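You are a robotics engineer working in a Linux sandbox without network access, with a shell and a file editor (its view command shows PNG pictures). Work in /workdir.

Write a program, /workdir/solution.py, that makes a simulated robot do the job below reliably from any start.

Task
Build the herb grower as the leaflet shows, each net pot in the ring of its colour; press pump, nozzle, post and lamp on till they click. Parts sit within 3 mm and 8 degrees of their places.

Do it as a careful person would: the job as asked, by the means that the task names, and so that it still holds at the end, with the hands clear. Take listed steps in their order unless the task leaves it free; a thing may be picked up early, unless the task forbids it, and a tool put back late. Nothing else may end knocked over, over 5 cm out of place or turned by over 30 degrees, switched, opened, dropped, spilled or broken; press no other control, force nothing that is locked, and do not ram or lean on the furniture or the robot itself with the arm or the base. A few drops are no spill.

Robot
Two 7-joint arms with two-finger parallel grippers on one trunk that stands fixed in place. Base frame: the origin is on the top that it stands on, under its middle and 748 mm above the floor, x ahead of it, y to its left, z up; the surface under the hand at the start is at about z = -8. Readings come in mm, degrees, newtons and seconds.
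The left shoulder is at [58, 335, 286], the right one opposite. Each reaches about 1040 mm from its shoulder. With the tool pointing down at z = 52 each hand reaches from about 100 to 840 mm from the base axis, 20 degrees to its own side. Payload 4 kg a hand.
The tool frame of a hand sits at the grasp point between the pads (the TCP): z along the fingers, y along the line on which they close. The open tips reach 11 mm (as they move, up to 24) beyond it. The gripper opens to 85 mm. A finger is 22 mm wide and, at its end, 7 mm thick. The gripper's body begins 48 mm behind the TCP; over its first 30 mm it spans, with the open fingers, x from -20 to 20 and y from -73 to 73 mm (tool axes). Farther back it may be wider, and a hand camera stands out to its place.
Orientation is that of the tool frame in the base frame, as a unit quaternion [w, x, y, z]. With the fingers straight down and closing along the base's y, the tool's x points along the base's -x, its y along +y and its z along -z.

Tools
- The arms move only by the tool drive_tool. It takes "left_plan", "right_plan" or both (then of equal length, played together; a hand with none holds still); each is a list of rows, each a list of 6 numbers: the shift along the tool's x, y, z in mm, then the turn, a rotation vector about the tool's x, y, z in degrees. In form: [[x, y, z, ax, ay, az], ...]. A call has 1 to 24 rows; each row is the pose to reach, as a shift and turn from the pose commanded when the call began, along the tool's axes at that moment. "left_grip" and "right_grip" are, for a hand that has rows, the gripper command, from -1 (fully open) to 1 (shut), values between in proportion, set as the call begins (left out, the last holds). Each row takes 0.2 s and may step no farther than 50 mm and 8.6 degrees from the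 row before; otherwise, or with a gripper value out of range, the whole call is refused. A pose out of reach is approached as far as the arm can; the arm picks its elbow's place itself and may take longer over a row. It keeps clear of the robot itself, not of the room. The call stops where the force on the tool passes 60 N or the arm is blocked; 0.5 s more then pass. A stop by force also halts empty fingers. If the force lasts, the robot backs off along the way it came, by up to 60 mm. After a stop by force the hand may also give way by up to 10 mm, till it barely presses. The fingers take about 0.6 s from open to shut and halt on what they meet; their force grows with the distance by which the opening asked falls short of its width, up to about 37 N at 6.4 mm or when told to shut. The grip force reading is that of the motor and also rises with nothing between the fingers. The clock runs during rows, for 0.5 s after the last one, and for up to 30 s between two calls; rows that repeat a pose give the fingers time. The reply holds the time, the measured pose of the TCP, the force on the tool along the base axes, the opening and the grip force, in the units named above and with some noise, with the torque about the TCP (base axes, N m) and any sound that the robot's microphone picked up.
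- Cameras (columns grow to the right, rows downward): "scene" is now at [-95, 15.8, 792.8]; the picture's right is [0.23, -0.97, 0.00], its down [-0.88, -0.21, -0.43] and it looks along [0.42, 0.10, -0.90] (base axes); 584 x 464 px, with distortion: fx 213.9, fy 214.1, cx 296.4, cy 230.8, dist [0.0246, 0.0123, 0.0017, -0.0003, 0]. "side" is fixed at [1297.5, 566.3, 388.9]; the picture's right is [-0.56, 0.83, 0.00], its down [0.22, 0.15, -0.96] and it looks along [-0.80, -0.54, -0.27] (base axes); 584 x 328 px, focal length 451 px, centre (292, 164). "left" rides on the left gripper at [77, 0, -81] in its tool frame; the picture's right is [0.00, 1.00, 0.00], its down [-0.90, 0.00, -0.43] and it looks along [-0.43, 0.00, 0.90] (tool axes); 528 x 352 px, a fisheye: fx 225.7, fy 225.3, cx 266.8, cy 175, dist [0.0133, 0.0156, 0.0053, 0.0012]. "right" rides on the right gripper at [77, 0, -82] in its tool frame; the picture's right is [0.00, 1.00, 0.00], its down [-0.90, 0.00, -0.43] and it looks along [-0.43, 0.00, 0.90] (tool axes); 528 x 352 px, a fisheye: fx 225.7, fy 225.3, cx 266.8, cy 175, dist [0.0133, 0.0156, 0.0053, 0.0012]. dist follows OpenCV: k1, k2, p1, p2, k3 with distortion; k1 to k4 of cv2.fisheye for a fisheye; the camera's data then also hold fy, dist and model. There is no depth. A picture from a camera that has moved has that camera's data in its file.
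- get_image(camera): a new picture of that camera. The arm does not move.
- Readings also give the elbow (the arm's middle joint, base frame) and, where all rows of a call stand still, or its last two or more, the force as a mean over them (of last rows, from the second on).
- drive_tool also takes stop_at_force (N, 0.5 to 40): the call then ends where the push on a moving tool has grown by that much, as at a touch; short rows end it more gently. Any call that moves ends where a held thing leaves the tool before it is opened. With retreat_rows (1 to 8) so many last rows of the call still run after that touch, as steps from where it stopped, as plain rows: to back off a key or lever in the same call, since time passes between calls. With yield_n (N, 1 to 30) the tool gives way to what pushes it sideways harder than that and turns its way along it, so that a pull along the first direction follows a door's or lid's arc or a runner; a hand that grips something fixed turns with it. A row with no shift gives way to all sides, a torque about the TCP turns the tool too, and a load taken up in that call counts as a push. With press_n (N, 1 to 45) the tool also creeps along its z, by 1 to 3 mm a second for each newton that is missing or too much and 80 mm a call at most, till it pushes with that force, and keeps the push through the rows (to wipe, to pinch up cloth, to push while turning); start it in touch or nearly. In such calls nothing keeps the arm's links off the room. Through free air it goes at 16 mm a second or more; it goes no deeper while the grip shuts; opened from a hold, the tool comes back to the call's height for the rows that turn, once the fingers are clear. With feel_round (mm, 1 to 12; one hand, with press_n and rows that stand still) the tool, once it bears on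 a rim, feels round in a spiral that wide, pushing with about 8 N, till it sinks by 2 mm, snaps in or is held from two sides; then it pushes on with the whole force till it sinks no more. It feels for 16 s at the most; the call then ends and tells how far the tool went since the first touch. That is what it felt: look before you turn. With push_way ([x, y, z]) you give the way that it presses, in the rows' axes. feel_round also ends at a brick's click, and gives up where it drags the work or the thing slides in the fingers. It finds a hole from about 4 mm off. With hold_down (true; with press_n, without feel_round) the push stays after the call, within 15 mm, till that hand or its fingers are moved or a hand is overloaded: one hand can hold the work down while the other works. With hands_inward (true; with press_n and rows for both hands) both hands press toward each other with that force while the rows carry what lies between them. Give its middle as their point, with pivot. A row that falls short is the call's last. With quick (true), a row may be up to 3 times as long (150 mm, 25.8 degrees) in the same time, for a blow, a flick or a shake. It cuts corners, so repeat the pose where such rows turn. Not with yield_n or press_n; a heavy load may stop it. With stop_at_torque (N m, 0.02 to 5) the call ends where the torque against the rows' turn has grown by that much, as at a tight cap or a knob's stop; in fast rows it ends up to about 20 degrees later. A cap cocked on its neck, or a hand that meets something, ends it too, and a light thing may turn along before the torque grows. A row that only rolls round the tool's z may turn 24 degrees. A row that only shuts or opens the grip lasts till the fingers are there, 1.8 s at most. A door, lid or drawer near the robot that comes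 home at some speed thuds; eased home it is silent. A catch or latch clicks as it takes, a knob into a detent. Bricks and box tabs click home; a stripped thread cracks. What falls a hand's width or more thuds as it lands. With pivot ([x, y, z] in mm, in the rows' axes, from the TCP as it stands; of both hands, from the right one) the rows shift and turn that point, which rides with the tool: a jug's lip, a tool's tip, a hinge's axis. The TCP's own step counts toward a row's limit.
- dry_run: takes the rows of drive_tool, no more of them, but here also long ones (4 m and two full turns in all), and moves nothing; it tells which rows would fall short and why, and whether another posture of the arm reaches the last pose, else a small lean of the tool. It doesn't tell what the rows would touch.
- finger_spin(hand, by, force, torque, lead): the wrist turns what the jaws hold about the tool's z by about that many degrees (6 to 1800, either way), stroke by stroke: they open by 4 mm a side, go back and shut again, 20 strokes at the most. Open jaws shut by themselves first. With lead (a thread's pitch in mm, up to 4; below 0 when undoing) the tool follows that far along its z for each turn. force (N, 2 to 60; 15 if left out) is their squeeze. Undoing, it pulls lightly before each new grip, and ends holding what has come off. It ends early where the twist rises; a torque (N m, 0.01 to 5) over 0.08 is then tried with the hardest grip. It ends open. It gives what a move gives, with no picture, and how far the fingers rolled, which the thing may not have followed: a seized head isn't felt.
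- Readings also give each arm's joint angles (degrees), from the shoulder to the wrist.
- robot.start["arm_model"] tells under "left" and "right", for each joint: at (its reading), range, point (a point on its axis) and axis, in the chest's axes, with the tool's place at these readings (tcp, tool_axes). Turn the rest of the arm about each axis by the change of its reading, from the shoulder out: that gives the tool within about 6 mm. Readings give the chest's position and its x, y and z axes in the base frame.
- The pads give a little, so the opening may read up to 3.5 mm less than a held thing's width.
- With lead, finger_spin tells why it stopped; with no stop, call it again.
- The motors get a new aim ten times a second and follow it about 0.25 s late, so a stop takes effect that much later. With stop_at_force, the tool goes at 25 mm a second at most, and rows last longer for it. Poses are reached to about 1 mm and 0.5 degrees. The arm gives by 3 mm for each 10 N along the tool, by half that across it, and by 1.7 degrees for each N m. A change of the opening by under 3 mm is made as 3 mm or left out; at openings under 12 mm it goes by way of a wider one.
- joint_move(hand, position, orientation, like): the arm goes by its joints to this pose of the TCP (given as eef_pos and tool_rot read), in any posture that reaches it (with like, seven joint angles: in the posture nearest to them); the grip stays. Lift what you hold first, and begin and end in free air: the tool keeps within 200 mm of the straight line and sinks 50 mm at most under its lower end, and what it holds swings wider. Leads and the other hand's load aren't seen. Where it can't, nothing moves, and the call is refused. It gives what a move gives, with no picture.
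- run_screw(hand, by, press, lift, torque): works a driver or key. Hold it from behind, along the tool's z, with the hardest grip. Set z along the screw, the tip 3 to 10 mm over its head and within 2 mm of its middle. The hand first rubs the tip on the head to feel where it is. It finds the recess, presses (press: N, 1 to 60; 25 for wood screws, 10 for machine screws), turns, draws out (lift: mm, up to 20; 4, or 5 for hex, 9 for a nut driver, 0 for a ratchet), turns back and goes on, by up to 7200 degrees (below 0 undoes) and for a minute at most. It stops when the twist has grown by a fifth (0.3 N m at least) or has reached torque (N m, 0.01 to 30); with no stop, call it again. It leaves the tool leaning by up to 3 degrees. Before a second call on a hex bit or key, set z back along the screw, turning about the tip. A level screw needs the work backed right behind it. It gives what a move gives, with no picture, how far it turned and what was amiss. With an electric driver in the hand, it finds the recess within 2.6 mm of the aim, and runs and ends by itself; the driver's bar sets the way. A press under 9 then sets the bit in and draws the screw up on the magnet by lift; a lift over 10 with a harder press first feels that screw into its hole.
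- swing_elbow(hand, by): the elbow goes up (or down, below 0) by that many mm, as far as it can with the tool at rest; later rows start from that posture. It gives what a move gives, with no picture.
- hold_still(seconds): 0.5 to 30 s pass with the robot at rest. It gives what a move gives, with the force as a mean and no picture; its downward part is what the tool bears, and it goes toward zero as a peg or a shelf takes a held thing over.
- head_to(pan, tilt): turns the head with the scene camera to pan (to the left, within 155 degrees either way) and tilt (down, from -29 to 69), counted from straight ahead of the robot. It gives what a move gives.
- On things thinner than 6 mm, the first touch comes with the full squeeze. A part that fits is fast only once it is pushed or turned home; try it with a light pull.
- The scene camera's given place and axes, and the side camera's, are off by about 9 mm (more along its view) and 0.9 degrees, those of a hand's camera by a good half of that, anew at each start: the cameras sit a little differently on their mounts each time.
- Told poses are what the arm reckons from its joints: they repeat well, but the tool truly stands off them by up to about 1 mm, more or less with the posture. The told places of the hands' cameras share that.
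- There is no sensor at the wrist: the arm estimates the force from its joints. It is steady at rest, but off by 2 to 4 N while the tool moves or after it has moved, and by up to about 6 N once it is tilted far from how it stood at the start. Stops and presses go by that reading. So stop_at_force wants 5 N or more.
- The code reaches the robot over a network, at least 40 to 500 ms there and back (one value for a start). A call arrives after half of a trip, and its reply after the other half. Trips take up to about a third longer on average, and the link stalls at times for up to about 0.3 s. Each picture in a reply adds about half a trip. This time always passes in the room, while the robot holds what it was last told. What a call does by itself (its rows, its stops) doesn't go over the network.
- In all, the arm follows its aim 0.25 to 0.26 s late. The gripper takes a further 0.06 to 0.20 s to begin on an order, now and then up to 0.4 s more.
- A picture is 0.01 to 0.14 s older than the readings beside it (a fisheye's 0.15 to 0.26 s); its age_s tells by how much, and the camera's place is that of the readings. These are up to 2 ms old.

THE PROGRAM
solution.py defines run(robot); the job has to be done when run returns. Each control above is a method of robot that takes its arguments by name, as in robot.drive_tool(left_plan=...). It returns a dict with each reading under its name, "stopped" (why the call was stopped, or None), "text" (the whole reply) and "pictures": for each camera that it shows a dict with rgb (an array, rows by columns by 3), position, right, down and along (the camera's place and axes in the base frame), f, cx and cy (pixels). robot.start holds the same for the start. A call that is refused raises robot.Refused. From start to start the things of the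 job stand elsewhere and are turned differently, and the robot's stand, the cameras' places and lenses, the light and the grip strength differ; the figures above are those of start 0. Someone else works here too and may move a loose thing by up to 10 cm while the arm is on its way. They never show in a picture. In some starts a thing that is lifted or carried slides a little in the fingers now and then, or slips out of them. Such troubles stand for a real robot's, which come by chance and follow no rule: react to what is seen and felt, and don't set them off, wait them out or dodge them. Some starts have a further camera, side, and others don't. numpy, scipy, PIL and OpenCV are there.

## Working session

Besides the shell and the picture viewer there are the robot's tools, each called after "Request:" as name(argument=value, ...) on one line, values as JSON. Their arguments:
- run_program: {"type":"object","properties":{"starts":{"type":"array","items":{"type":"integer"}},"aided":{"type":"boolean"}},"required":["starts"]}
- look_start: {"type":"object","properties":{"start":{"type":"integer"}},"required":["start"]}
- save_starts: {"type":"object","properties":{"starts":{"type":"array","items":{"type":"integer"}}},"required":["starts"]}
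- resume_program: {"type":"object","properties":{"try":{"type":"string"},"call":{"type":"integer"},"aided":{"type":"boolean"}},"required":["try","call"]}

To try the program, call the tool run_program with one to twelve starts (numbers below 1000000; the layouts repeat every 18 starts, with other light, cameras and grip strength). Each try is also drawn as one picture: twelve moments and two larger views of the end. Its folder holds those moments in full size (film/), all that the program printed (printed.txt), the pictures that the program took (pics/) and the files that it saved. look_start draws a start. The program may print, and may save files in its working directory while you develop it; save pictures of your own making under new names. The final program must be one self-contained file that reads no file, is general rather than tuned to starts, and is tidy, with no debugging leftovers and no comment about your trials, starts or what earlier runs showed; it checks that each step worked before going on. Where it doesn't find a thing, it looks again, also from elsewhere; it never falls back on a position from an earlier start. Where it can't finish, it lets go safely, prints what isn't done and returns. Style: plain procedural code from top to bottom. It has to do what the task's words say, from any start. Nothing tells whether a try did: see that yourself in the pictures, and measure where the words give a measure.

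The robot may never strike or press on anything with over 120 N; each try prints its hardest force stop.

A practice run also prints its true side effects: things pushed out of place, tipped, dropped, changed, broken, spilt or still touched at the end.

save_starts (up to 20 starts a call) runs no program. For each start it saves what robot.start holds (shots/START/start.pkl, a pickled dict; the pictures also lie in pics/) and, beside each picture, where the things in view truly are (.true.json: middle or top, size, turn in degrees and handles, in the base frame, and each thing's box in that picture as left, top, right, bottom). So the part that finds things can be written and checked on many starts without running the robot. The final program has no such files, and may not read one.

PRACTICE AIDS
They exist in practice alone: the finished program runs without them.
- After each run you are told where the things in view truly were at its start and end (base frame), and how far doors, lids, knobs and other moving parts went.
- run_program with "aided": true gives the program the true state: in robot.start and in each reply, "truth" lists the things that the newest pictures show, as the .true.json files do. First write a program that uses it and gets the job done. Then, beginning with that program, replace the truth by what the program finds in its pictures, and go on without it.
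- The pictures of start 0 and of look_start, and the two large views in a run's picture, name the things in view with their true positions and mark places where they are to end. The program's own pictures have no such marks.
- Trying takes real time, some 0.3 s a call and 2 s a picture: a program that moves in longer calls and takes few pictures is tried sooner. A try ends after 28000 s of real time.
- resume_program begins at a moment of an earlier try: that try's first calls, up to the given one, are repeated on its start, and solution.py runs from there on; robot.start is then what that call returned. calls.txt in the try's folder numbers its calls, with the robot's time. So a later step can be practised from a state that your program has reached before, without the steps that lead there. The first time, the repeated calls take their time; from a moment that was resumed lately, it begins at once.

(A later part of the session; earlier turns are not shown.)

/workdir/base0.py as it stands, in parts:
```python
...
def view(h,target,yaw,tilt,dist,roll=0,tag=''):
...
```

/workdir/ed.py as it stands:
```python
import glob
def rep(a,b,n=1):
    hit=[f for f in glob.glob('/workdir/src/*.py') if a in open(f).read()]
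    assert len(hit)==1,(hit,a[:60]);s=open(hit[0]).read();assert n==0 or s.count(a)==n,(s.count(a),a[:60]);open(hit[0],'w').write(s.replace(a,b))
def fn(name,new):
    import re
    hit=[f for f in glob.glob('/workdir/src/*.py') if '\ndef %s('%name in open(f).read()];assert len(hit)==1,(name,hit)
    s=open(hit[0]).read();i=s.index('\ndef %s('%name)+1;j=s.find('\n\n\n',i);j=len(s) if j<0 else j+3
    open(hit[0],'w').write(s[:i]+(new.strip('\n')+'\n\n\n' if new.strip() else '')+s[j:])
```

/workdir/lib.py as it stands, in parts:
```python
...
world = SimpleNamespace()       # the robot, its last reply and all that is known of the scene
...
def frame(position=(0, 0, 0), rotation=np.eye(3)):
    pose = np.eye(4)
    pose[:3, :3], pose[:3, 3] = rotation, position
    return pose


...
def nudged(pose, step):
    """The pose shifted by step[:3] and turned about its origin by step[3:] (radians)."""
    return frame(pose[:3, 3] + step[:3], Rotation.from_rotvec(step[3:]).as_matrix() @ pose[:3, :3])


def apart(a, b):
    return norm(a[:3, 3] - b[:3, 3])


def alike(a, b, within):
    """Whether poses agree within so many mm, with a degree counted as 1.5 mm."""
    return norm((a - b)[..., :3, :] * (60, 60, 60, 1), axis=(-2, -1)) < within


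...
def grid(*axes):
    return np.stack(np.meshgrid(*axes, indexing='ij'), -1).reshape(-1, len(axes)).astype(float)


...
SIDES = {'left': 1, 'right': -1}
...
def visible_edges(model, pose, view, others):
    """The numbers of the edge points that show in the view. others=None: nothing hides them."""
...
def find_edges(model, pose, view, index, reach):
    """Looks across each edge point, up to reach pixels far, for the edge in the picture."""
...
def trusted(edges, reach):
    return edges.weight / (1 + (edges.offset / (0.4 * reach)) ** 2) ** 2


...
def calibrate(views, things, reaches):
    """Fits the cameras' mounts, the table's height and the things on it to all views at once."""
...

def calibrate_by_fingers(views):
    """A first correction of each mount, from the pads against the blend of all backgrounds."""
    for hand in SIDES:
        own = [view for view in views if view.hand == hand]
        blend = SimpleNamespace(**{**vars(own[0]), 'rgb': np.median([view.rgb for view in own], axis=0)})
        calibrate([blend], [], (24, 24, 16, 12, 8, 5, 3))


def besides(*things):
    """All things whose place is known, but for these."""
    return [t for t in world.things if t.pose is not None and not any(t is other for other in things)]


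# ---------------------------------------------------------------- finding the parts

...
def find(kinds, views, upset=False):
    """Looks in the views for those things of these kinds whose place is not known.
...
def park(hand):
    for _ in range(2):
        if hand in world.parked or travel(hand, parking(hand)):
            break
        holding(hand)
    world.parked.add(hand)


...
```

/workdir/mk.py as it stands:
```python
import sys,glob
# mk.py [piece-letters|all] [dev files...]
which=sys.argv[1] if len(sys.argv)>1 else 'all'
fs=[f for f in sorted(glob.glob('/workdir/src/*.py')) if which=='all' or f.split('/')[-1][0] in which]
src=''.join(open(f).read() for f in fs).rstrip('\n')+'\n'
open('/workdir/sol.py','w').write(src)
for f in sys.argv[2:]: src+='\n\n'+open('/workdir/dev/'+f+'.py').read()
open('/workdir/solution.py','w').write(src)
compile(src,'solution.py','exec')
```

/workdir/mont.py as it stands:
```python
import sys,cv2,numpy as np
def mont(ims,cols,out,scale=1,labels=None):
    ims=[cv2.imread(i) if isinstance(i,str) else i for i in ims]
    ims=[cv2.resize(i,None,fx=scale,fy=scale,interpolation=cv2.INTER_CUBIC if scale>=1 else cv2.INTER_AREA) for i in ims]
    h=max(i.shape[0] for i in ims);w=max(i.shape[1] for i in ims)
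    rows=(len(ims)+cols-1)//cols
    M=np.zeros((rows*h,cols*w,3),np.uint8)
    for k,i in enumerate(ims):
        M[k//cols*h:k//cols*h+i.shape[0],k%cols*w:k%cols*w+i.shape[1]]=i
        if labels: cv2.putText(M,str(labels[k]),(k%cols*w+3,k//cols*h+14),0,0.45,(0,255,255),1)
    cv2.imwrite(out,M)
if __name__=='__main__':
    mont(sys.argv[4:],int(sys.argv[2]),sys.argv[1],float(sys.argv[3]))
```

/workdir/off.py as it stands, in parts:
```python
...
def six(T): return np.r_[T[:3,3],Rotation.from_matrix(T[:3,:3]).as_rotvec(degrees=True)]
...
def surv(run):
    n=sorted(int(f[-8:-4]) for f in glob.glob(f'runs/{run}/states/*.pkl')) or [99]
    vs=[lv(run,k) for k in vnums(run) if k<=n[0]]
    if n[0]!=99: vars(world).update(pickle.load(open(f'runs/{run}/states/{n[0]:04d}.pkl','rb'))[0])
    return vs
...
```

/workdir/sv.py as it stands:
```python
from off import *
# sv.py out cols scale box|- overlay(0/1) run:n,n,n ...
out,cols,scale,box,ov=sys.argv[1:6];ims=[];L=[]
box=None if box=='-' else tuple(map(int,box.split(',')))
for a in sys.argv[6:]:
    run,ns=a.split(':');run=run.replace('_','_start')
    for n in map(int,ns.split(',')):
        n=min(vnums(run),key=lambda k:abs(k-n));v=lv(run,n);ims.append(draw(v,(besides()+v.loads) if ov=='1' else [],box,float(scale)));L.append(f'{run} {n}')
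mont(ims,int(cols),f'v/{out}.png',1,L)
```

```bash
cd /workdir && python - <<'E'
from ed import *
fn('calibrate_by_fingers','''
def calibrate_by_fingers(views):
    """A first correction of each mount, from the pads against the blend of all backgrounds."""
    for hand in SIDES:
        own, results = [view for view in views if view.hand == hand], []
        blend = SimpleNamespace(**{**vars(own[0]), 'rgb': np.median([view.rgb for view in own], axis=0)})
        for shift in grid((0, -9, 9), (0, -9, 9), (0, -12, 12)):
            world.mount[hand] = frame(shift)
            calibrate([blend], [], (16, 16, 12, 8, 5, 3))
            index = visible_edges(blend.fingers, blend.tool, blend, None)
            edges = find_edges(blend.fingers, blend.tool, blend, index, 3)
            results.append((trusted(edges, 3).mean() - 0.002 * norm(world.mount[hand][:3, 3]), world.mount[hand]))
        world.mount[hand] = max(results, key=lambda result: result[0])[1]
''')
rep("""    for _ in range(2):
        for thing in world.things:
            thing.pose = None
        find(['tank', 'deck', 'lamp'], views)
        calibrate(views, besides(), (6, 4, 3, 2))
""","""    for _ in range(6):
        before = dict(world.mount)
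        for thing in world.things:
            thing.pose = None
        find(['tank', 'deck', 'lamp'], views)
        calibrate(views, besides(), (6, 6, 4, 4, 3, 3, 2))
        if all(alike(before[hand], world.mount[hand], 0.8) for hand in SIDES):
            break
""")
E
cat > t15.py <<'E'
from off import *
rng=np.random.default_rng(0)
for run in [r for r in sorted(os.listdir('runs')) if r[:3] in('014','016','017') and r[-2:] not in('32','35')]:
    vs=surv(run)[:15];M=dict(world.mount)
    if run[-2:]=='25': M['left']=nudged(frame(),np.r_[-9.7,2,8.9,np.radians([-.2,-.1,0])])
    cams=[v.told@M[v.hand] for v in vs];o=[];t0=time.time()
    for i in range(3):
        P={h:nudged(frame(),rng.normal(size=6)*(6,6,10,.006,.006,.006)) for h in SIDES}
        for v,c in zip(vs,cams): v.told=c@inv(P[v.hand])
        calibrate_by_fingers(vs);o+=[apart(P[h],world.mount[h]) for h in SIDES]
    print(run,*[six(m)[:3].round() for m in M.values()],np.round(o,1),'%.0fs'%(time.time()-t0))
E
python t15.py
```

```text
014_start1 [ 4.  1. -3.] [ 2. -2. -0.] [1.2 1.8 0.9 1.2 1.5 0.6] 1s
014_start12 [ 4. -2. -7.] [ 3.  2. -6.] [1.4 1.8 0.7 1.7 1.2 1.1] 1s
014_start2 [ 0. -1.  8.] [ 2. -0. -6.] [1.9 0.4 1.6 1.1 1.2 1.6] 1s
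014_start3 [2. 3. 2.] [-0. -2.  0.] [0.4 0.8 1.4 1.3 0.4 0.5] 1s
014_start5 [ 1. -1. -2.] [-2. -0. -5.] [1.7 1.4 1.1 1.  1.2 2. ] 1s
014_start8 [3. 3. 8.] [ 2.  2. -1.] [1.  1.6 1.8 2.1 2.1 1.3] 1s
016_start10 [ 2.  3. -8.] [ 1. -1. -3.] [2.3 2.3 0.9 2.1 1.1 1. ] 1s
016_start12 [ 4. -2. -7.] [ 3.  1. -6.] [ 2.   1.9  1.9 17.9  2.   1.3] 1s
016_start4 [  0.   2. -12.] [ 4.  3. -7.] [0.3 1.9 1.6 1.4 1.  1.8] 1s
016_start7 [ 0. -0. -3.] [-1. -1. -1.] [0.7 0.6 1.3 0.9 1.1 0.7] 1s
016_start8 [3. 3. 7.] [ 3.  3. -3.] [1.7 2.3 1.4 2.2 1.8 2. ] 1s
016_start9 [ 1. -1.  6.] [-1.  5. -5.] [1.2 1.2 0.9 1.1 1.2 1.6] 1s
017_start25 [-10.   2.   9.] [ 4. -6. -0.] [2.  0.7 1.2 0.9 0.9 1.1] 1s
017_start28 [ 5. -0. -5.] [ 4. -0.  3.] [2.4 3.4 2.  1.9 3.1 2.2] 1s
017_start29 [ 2. -0.  3.] [3. 4. 1.] [0.6 1.2 0.3 0.8 1.1 0.5] 1s
017_start31 [-0.  3. -6.] [ 0. -2.  1.] [0.8 1.1 0.9 0.7 0.8 1.5] 1s
```

```bash
cd /workdir && python mk.py all log
```

```text
(no output)
```

Request:
run_program(starts=[43,47,49,50,53,30])

```text
start 43: the program ran to its end; ended at 1128 s after 630 calls; force stops 0; side effects: none; picture: runs/018_start43/film.png
truly, at the start (base frame, mm): herb grower tank middle [462.0, 36.0, 34.0], turned 100.0 degrees; filter block middle [557.0, 361.0, 16.0], turned -155.0 degrees; level float middle [432.0, 296.0, 40.0], turned -168.0 degrees; planting deck middle [275.0, 387.0, 13.0], turned -91.0 degrees; green net pot middle [524.0, 487.0, 22.0], turned 6.0 degrees; peat pellet middle [587.0, 80.0, 25.0], turned -171.0 degrees; seedling dome middle [538.0, 282.0, 15.0], turned 94.0 degrees; yellow net pot middle [537.0, 422.0, 22.0], turned 12.0 degrees; peat pellet middle [471.0, 305.0, 25.0], turned -168.0 degrees; seedling dome middle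 [496.0, 197.0, 15.0], turned 177.0 degrees; purple net pot middle [584.0, -118.0, 22.0], turned 38.0 degrees; peat pellet middle [639.0, -90.0, 25.0], turned 13.0 degrees; seedling dome middle [491.0, -111.0, 15.0], turned 102.0 degrees; red net pot middle [583.0, 217.0, 22.0], turned 144.0 degrees; peat pellet middle [602.0, 31.0, 25.0], turned 112.0 degrees; seedling dome middle [417.0, 196.0, 15.0], turned -174.0 degrees
truly, at the end (base frame, mm): herb grower tank middle [465.0, 38.0, 34.0], turned 100.0 degrees; filter block middle [485.0, 3.0, 20.0], turned 100.0 degrees; level float middle [435.0, 33.0, 44.0], turned -115.0 degrees; planting deck middle [479.0, 40.0, 74.0], turned 100.0 degrees; green net pot middle [516.0, -15.0, 63.0], turned 13.0 degrees; peat pellet middle [516.0, -15.0, 70.0], turned 96.0 degrees; seedling dome middle [516.0, -15.0, 91.0], turned 10.0 degrees; yellow net pot middle [495.0, 104.0, 63.0], turned 71.0 degrees; peat pellet middle [455.0, -24.0, 70.0], turned 174.0 degrees; seedling dome middle [496.0, 104.0, 91.0], turned 120.0 degrees; purple net pot middle [455.0, -24.0, 63.0], turned 102.0 degrees; peat pellet middle [495.0, 104.0, 70.0], turned 77.0 degrees; seedling dome middle [455.0, -24.0, 91.0], turned -139.0 degrees; red net pot middle [434.0, 93.0, 63.0], turned 45.0 degrees; peat pellet middle [434.0, 93.0, 70.0], turned 73.0 degrees; seedling dome middle [434.0, 94.0, 91.0], turned 118.0 degrees
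The herb grower is built.

start 47: the program ran to its end; ended at 1331 s after 623 calls; force stops 0; side effects: none; picture: runs/018_start47/film.png
truly, at the start (base frame, mm): herb grower tank middle [431.0, 16.0, 29.0], turned 99.0 degrees; filter block middle [599.0, 336.0, 11.0], turned 180.0 degrees; level float middle [460.0, 277.0, 35.0], turned -175.0 degrees; planting deck middle [307.0, 350.0, 9.0], turned -4.0 degrees; green net pot middle [583.0, 476.0, 17.0], turned 1.0 degrees; peat pellet middle [597.0, -61.0, 21.0], turned -12.0 degrees; seedling dome middle [559.0, 262.0, 11.0], turned 96.0 degrees; yellow net pot middle [591.0, 391.0, 17.0], turned 4.0 degrees; peat pellet middle [500.0, 281.0, 21.0], turned -175.0 degrees; seedling dome middle [524.0, 178.0, 11.0], turned -147.0 degrees; purple net pot middle [557.0, -132.0, 17.0], turned 6.0 degrees; peat pellet middle [613.0, 1.0, 21.0], turned -138.0 degrees; seedling dome middle [469.0, -134.0, 11.0], turned 95.0 degrees; red net pot middle [595.0, 205.0, 17.0], turned 4.0 degrees; peat pellet middle [610.0, -115.0, 21.0], turned 87.0 degrees; seedling dome middle [433.0, 176.0, 11.0], turned -180.0 degrees
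truly, at the end (base frame, mm): herb grower tank middle [431.0, 15.0, 29.0], turned 99.0 degrees; filter block middle [451.0, -21.0, 15.0], turned -81.0 degrees; level float middle [402.0, 9.0, 39.0], turned -171.0 degrees; planting deck middle [446.0, 16.0, 70.0], turned 99.0 degrees; green net pot middle [483.0, -39.0, 58.0], turned -6.0 degrees; peat pellet middle [464.0, 79.0, 66.0], turned -23.0 degrees; seedling dome middle [483.0, -39.0, 87.0], turned -167.0 degrees; yellow net pot middle [464.0, 79.0, 58.0], turned -60.0 degrees; peat pellet middle [421.0, -48.0, 66.0], turned -151.0 degrees; seedling dome middle [464.0, 80.0, 87.0], turned -86.0 degrees; purple net pot middle [421.0, -48.0, 58.0], turned 4.0 degrees; peat pellet middle [403.0, 70.0, 66.0], turned -177.0 degrees; seedling dome middle [403.0, 71.0, 87.0], turned 138.0 degrees; red net pot middle [403.0, 71.0, 58.0], turned 33.0 degrees; peat pellet middle [483.0, -39.0, 66.0], turned 79.0 degrees; seedling dome middle [422.0, -49.0, 87.0], turned 52.0 degrees
The herb grower is built.

start 49: the program ran to its end; ended at 1043 s after 545 calls; force stops 0; side effects: none; picture: runs/018_start49/film.png
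truly, at the start (base frame, mm): herb grower tank middle [400.0, -74.0, 27.0], turned 75.0 degrees; filter block middle [642.0, 69.0, 9.0], turned 107.0 degrees; level float middle [512.0, 163.0, 33.0], turned 168.0 degrees; planting deck middle [367.0, 294.0, 6.0], turned 13.0 degrees; green net pot middle [687.0, 306.0, 15.0], turned 8.0 degrees; peat pellet middle [567.0, -115.0, 18.0], turned 134.0 degrees; seedling dome middle [599.0, 135.0, 8.0], turned 78.0 degrees; yellow net pot middle [670.0, 231.0, 15.0], turned -10.0 degrees; peat pellet middle [658.0, 172.0, 18.0], turned 88.0 degrees; seedling dome middle [524.0, 69.0, 8.0], turned 168.0 degrees; purple net pot middle [478.0, -265.0, 15.0], turned -30.0 degrees; peat pellet middle [545.0, -173.0, 18.0], turned 79.0 degrees; seedling dome middle [400.0, -232.0, 8.0], turned 78.0 degrees; red net pot middle [584.0, 67.0, 15.0], turned -12.0 degrees; peat pellet middle [540.0, -273.0, 18.0], turned -45.0 degrees; seedling dome middle [434.0, 80.0, 8.0], turned 164.0 degrees
truly, at the end (base frame, mm): herb grower tank middle [403.0, -74.0, 27.0], turned 75.0 degrees; filter block middle [407.0, -115.0, 13.0], turned 75.0 degrees; level float middle [373.0, -67.0, 37.0], turned -126.0 degrees; planting deck middle [417.0, -77.0, 67.0], turned 75.0 degrees; green net pot middle [428.0, -143.0, 56.0], turned -16.0 degrees; peat pellet middle [428.0, -143.0, 63.0], turned -106.0 degrees; seedling dome middle [428.0, -143.0, 84.0], turned 100.0 degrees; yellow net pot middle [458.0, -27.0, 56.0], turned -55.0 degrees; peat pellet middle [367.0, -126.0, 63.0], turned 48.0 degrees; seedling dome middle [398.0, -10.0, 84.0], turned 159.0 degrees; purple net pot middle [367.0, -126.0, 56.0], turned 176.0 degrees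; peat pellet middle [398.0, -10.0, 63.0], turned 141.0 degrees; seedling dome middle [459.0, -27.0, 84.0], turned 68.0 degrees; red net pot middle [398.0, -10.0, 56.0], turned -6.0 degrees; peat pellet middle [458.0, -26.0, 63.0], turned 109.0 degrees; seedling dome middle [367.0, -125.0, 84.0], turned 155.0 degrees
The herb grower is built.

start 50: the program ran to its end; ended at 922 s after 537 calls; force stops 0; side effects: none; picture: runs/018_start50/film.png
truly, at the start (base frame, mm): herb grower tank middle [488.0, 103.0, 32.0], turned 55.0 degrees; filter block middle [792.0, 182.0, 14.0], turned -128.0 degrees; level float middle [744.0, 213.0, 38.0], turned 144.0 degrees; planting deck middle [565.0, 493.0, 12.0], turned 121.0 degrees; green net pot middle [899.0, 340.0, 20.0], turned -43.0 degrees; peat pellet middle [585.0, -22.0, 24.0], turned -35.0 degrees; seedling dome middle [799.0, 245.0, 14.0], turned 54.0 degrees; yellow net pot middle [835.0, 304.0, 20.0], turned -36.0 degrees; peat pellet middle [710.0, 278.0, 24.0], turned 151.0 degrees; seedling dome middle [647.0, 191.0, 14.0], turned 152.0 degrees; purple net pot middle [468.0, -129.0, 20.0], turned -132.0 degrees; peat pellet middle [658.0, 13.0, 24.0], turned 41.0 degrees; seedling dome middle [428.0, -40.0, 14.0], turned 55.0 degrees; red net pot middle [716.0, 158.0, 20.0], turned -32.0 degrees; peat pellet middle [550.0, -105.0, 24.0], turned 43.0 degrees; seedling dome middle [581.0, 231.0, 14.0], turned -150.0 degrees
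truly, at the end (base frame, mm): herb grower tank middle [490.0, 101.0, 32.0], turned 55.0 degrees; filter block middle [480.0, 63.0, 18.0], turned -125.0 degrees; level float middle [465.0, 119.0, 42.0], turned -155.0 degrees; planting deck middle [501.0, 93.0, 73.0], turned 55.0 degrees; green net pot middle [490.0, 28.0, 61.0], turned -123.0 degrees; peat pellet middle [438.0, 64.0, 69.0], turned 24.0 degrees; seedling dome middle [558.0, 126.0, 90.0], turned 5.0 degrees; yellow net pot middle [558.0, 126.0, 61.0], turned -130.0 degrees; peat pellet middle [507.0, 162.0, 69.0], turned 132.0 degrees; seedling dome middle [490.0, 28.0, 90.0], turned 175.0 degrees; purple net pot middle [438.0, 64.0, 61.0], turned -148.0 degrees; peat pellet middle [558.0, 126.0, 69.0], turned 37.0 degrees; red net pot middle [507.0, 162.0, 61.0], turned -94.0 degrees; peat pellet middle [490.0, 28.0, 69.0], turned 95.0 degrees; seedling dome middle [438.0, 63.0, 90.0], turned 73.0 degrees; filler cap middle [531.0, 72.0, 73.0], turned 143.0 degrees
The herb grower is built.

start 53: the program ran to its end; ended at 1131 s after 528 calls; force stops 0; side effects: none; picture: runs/018_start53/film.png
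truly, at the start (base frame, mm): herb grower tank middle [459.0, -92.0, 24.0], turned 78.0 degrees; filter block middle [657.0, 75.0, 6.0], turned 21.0 degrees; level float middle [476.0, 188.0, 30.0], turned 152.0 degrees; planting deck middle [268.0, 328.0, 4.0], turned -179.0 degrees; green net pot middle [672.0, 302.0, 12.0], turned -14.0 degrees; peat pellet middle [586.0, -97.0, 16.0], turned 172.0 degrees; seedling dome middle [629.0, 153.0, 6.0], turned 79.0 degrees; yellow net pot middle [669.0, 218.0, 12.0], turned 5.0 degrees; peat pellet middle [548.0, 184.0, 16.0], turned 161.0 degrees; seedling dome middle [537.0, 61.0, 6.0], turned 172.0 degrees; purple net pot middle [511.0, -275.0, 12.0], turned -20.0 degrees; peat pellet middle [582.0, -194.0, 16.0], turned 20.0 degrees; seedling dome middle [435.0, -247.0, 6.0], turned 82.0 degrees; red net pot middle [598.0, 63.0, 12.0], turned -8.0 degrees; peat pellet middle [573.0, -284.0, 16.0], turned -60.0 degrees; seedling dome middle [451.0, 59.0, 6.0], turned 176.0 degrees
truly, at the end (base frame, mm): herb grower tank middle [461.0, -95.0, 24.0], turned 78.0 degrees; filter block middle [467.0, -134.0, 10.0], turned -102.0 degrees; level float middle [432.0, -88.0, 34.0], turned -163.0 degrees; planting deck middle [475.0, -98.0, 65.0], turned 78.0 degrees; green net pot middle [490.0, -162.0, 53.0], turned 6.0 degrees; peat pellet middle [514.0, -45.0, 61.0], turned -173.0 degrees; seedling dome middle [515.0, -45.0, 82.0], turned 123.0 degrees; yellow net pot middle [514.0, -45.0, 53.0], turned -1.0 degrees; peat pellet middle [428.0, -150.0, 61.0], turned 171.0 degrees; seedling dome middle [429.0, -150.0, 82.0], turned 35.0 degrees; purple net pot middle [429.0, -150.0, 53.0], turned 9.0 degrees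; peat pellet middle [489.0, -162.0, 61.0], turned 39.0 degrees; seedling dome middle [491.0, -162.0, 82.0], turned 131.0 degrees; red net pot middle [453.0, -32.0, 53.0], turned -16.0 degrees; peat pellet middle [453.0, -32.0, 61.0], turned -44.0 degrees; seedling dome middle [454.0, -32.0, 82.0], turned 43.0 degrees
The herb grower is built.

start 30: the program ran to its end; ended at 77 s after 36 calls; force stops 0; side effects: none; picture: runs/018_start30/film.png
truly, at the start (base frame, mm): herb grower tank middle [461.0, -144.0, 33.0], turned 106.0 degrees; filter block middle [592.0, 186.0, 15.0], turned -161.0 degrees; level float middle [624.0, 3.0, 39.0], turned 9.0 degrees; planting deck middle [252.0, 188.0, 13.0], turned -85.0 degrees; green net pot middle [557.0, 309.0, 21.0], turned 49.0 degrees; peat pellet middle [589.0, -70.0, 25.0], turned -168.0 degrees; seedling dome middle [572.0, 126.0, 15.0], turned 101.0 degrees; yellow net pot middle [563.0, 238.0, 21.0], turned 21.0 degrees; peat pellet middle [521.0, 127.0, 25.0], turned -169.0 degrees; seedling dome middle [510.0, 15.0, 15.0], turned -173.0 degrees; purple net pot middle [625.0, -294.0, 21.0], turned 18.0 degrees; peat pellet middle [629.0, -104.0, 25.0], turned -177.0 degrees; seedling dome middle [529.0, -289.0, 15.0], turned 101.0 degrees; red net pot middle [598.0, 58.0, 21.0], turned -6.0 degrees; peat pellet middle [682.0, -290.0, 25.0], turned 97.0 degrees; seedling dome middle [440.0, 9.0, 15.0], turned 126.0 degrees
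truly, at the end (base frame, mm): herb grower tank middle [461.0, -144.0, 33.0], turned 106.0 degrees; filter block middle [592.0, 186.0, 15.0], turned -161.0 degrees; level float middle [624.0, 3.0, 39.0], turned 9.0 degrees; planting deck middle [252.0, 188.0, 13.0], turned -85.0 degrees; green net pot middle [557.0, 309.0, 21.0], turned 49.0 degrees; peat pellet middle [589.0, -70.0, 25.0], turned -168.0 degrees; seedling dome middle [572.0, 126.0, 15.0], turned 101.0 degrees; yellow net pot middle [563.0, 238.0, 21.0], turned 21.0 degrees; peat pellet middle [521.0, 127.0, 25.0], turned -169.0 degrees; seedling dome middle [510.0, 15.0, 15.0], turned -173.0 degrees; purple net pot middle [625.0, -294.0, 21.0], turned 18.0 degrees; peat pellet middle [629.0, -104.0, 25.0], turned -177.0 degrees; seedling dome middle [529.0, -289.0, 15.0], turned 101.0 degrees; red net pot middle [598.0, 58.0, 21.0], turned -6.0 degrees; peat pellet middle [682.0, -290.0, 25.0], turned 97.0 degrees; seedling dome middle [440.0, 9.0, 15.0], turned 126.0 degrees
Traceback (most recent call last):
  File "solution.py", line 1763, in run
    try: _run(Proxy(robot))
         ~~~~^^^^^^^^^^^^^^
  File "solution.py", line 1655, in run
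    build()
    ~~~~~^^
  File "solution.py", line 1633, in build
    survey()
    ~~~~~~^^
  File "solution.py", line 1759, in survey
    raise RuntimeError('no state %s %s'%(os.getcwd(),world.reply['clock']))
RuntimeError: no state /workdir/runs/018_start30 76.3
```

```bash
cd /workdir && for r in 43 47 49 50 53; do echo "## $r"; python tr.py 018_$r | grep -v "seat; >search \(tank\|deck\)$" | cut -c1-300 | head -16; done; grep "FINAL \(tank\|deck\|leaflet\)" runs/018_start30/log.txt; python t17.py r018_start30
```

```text
## 43
37 pump: R c10.8 w42 [347 169 31 y123]>[510 -371 31 y-90]; load 0.74 d[-1,0,0] r[0,6,0]; >search pump; pump 74% [511 -392 16 |-91 -1 y-180] v4
190 deck: L c2.6 w10 [282 388 40 |0 22 y-1]>seat; retry; <put False
270 deck: L c2.9 w10 hand>seat; retry; >search deck
520 cap: R c1.3 w34 [625 -30 33 y6]>seat; retry; >search deck
605 lamp: L c3.3 w25 [393 405 30 y14]>seat; END calls 630 clock 1127.7 real 1558 cpu 133
## 47
0 survey: >untwist
38 pump: L c11.1 w42 [332 162 26 |14 4 y-72]>[368 543 26 |8 13 y-30]; >search pump; pump 62% [288 182 12 |-87 -26 y-162] v4; <take False
48 pump: L c11.3 w42 [285 191 33 |13 5 y-73]>[344 543 33 |8 13 y-30]; >search pump; pump 63% [354 537 12 |-46 -79 y-120] v4
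205 deck: L c3.9 w10 [306 361 35 |-30 2 y86]>seat; >search tank; <put False
232 deck: L c2.7 w10 hand>seat; >search tank; <put False
  x 1
598 lamp: L c2.0 w25 [443 387 25 y5]>seat; END calls 623 clock 1330.7 real 1805 cpu 160
## 49
36 pump: L c7.4 w42 [368 86 28 |28 10 y-72]>[556 439 18 |52 30 y120]; >search pump; pump 57% [313 60 8 |85 28 y18] v4; <take False
55 pump: R c11.9 w42 [318 45 22 |-15 -4 y108]>[401 -393 23 |8 13 y-30]; >search pump; pump 74% [418 -401 8 |-44 -80 y-119] v4
80 pump: L c7.1 w42 [391 -386 18 |-22 -40 y-29]>[408 -397 23 |-22 -39 y150]; load 0.86 d[1,0,2] r[0,5,0]
384 dome: R c0.8 w42 [524 70 21 y105]>seat; load 0.65 d[1,1,0] r[0,-8,0]
438 cap: L c0.8 w34 [585 1 25 y-47]>seat; retry; >search deck
518 lamp: L c0.8 w25 [529 273 22 y-12]>seat; END calls 545 clock 1043.0 real 1427 cpu 150
## 50
412 dome: L c2.7 w42 [796 245 26 |-2 -15 y-7]>seat; <sits_right dome False 0.67 0.77
514 lamp: L c1.1 w25 [715 434 28 y-40]>seat; END calls 537 clock 921.5 real 1277 cpu 124
## 53
37 pump: L c11.4 w42 [417 220 28 |5 14 y-21]>[464 460 28 |13 8 y-60]; >search pump; pump 63% [455 477 5 |76 46 y30] v4
504 lamp: L c0.8 w25 [509 312 20 y1]>seat; END calls 528 clock 1130.9 real 1514 cpu 126
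FINAL tank False [474.5 -141.2 -2.6 |0.0 0.0 y105.4]
FINAL deck False [251.6 188.5 -2.6 |0.0 0.0 y-84.8]
FINAL leaflet False None
018_start30 30 leaflet 0.21 None pump [350 -4 13 t90 y-94] low [] 
```

```bash
cd /workdir && ls runs/018_start50/film | tail -5; python sv.py a 3 1 - 0 018_50:999 018_43:999 018_47:999
```

```text
07_377s.png
08_470s.png
09_583s.png
10_800s.png
11_922s.png
```

View /workdir/runs/018_start50/film.png

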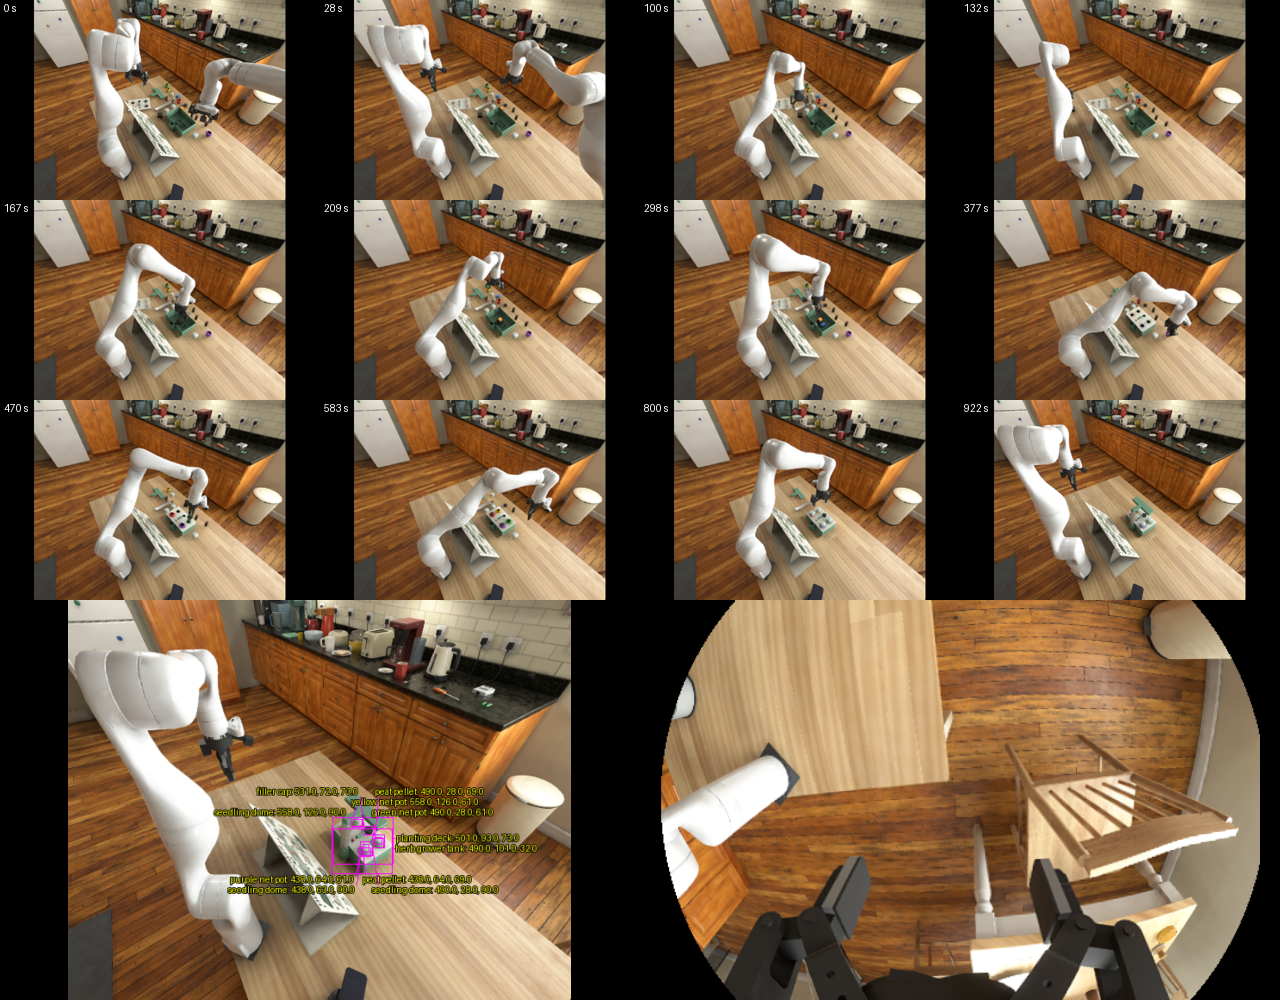

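```bash
cd /workdir && ls && wc -l src/*.py
```

```text
an.py
base0.py
core0.py
data
dev
ed.py
geo.py
lg.py
lib.py
meas.py
mk.py
mont.py
off.py
old
pics
runs
sc.py
sd.py
shots
sol.py
solution.py
src
start0
sv.py
t1.py
t10.py
t11.py
t12.py
t13.py
t14.py
t15.py
t16.py
t17.py
t2.py
t3.py
t4.py
t5.py
t6.py
t7.py
t8.py
t9.py
tr.py
v
   81 src/a_geometry.py
  158 src/b_models.py
  123 src/c_motion.py
  223 src/d_edges.py
  325 src/e_find.py
  233 src/f_plan.py
  396 src/g_skills.py
  122 src/h_main.py
 1661 total
```

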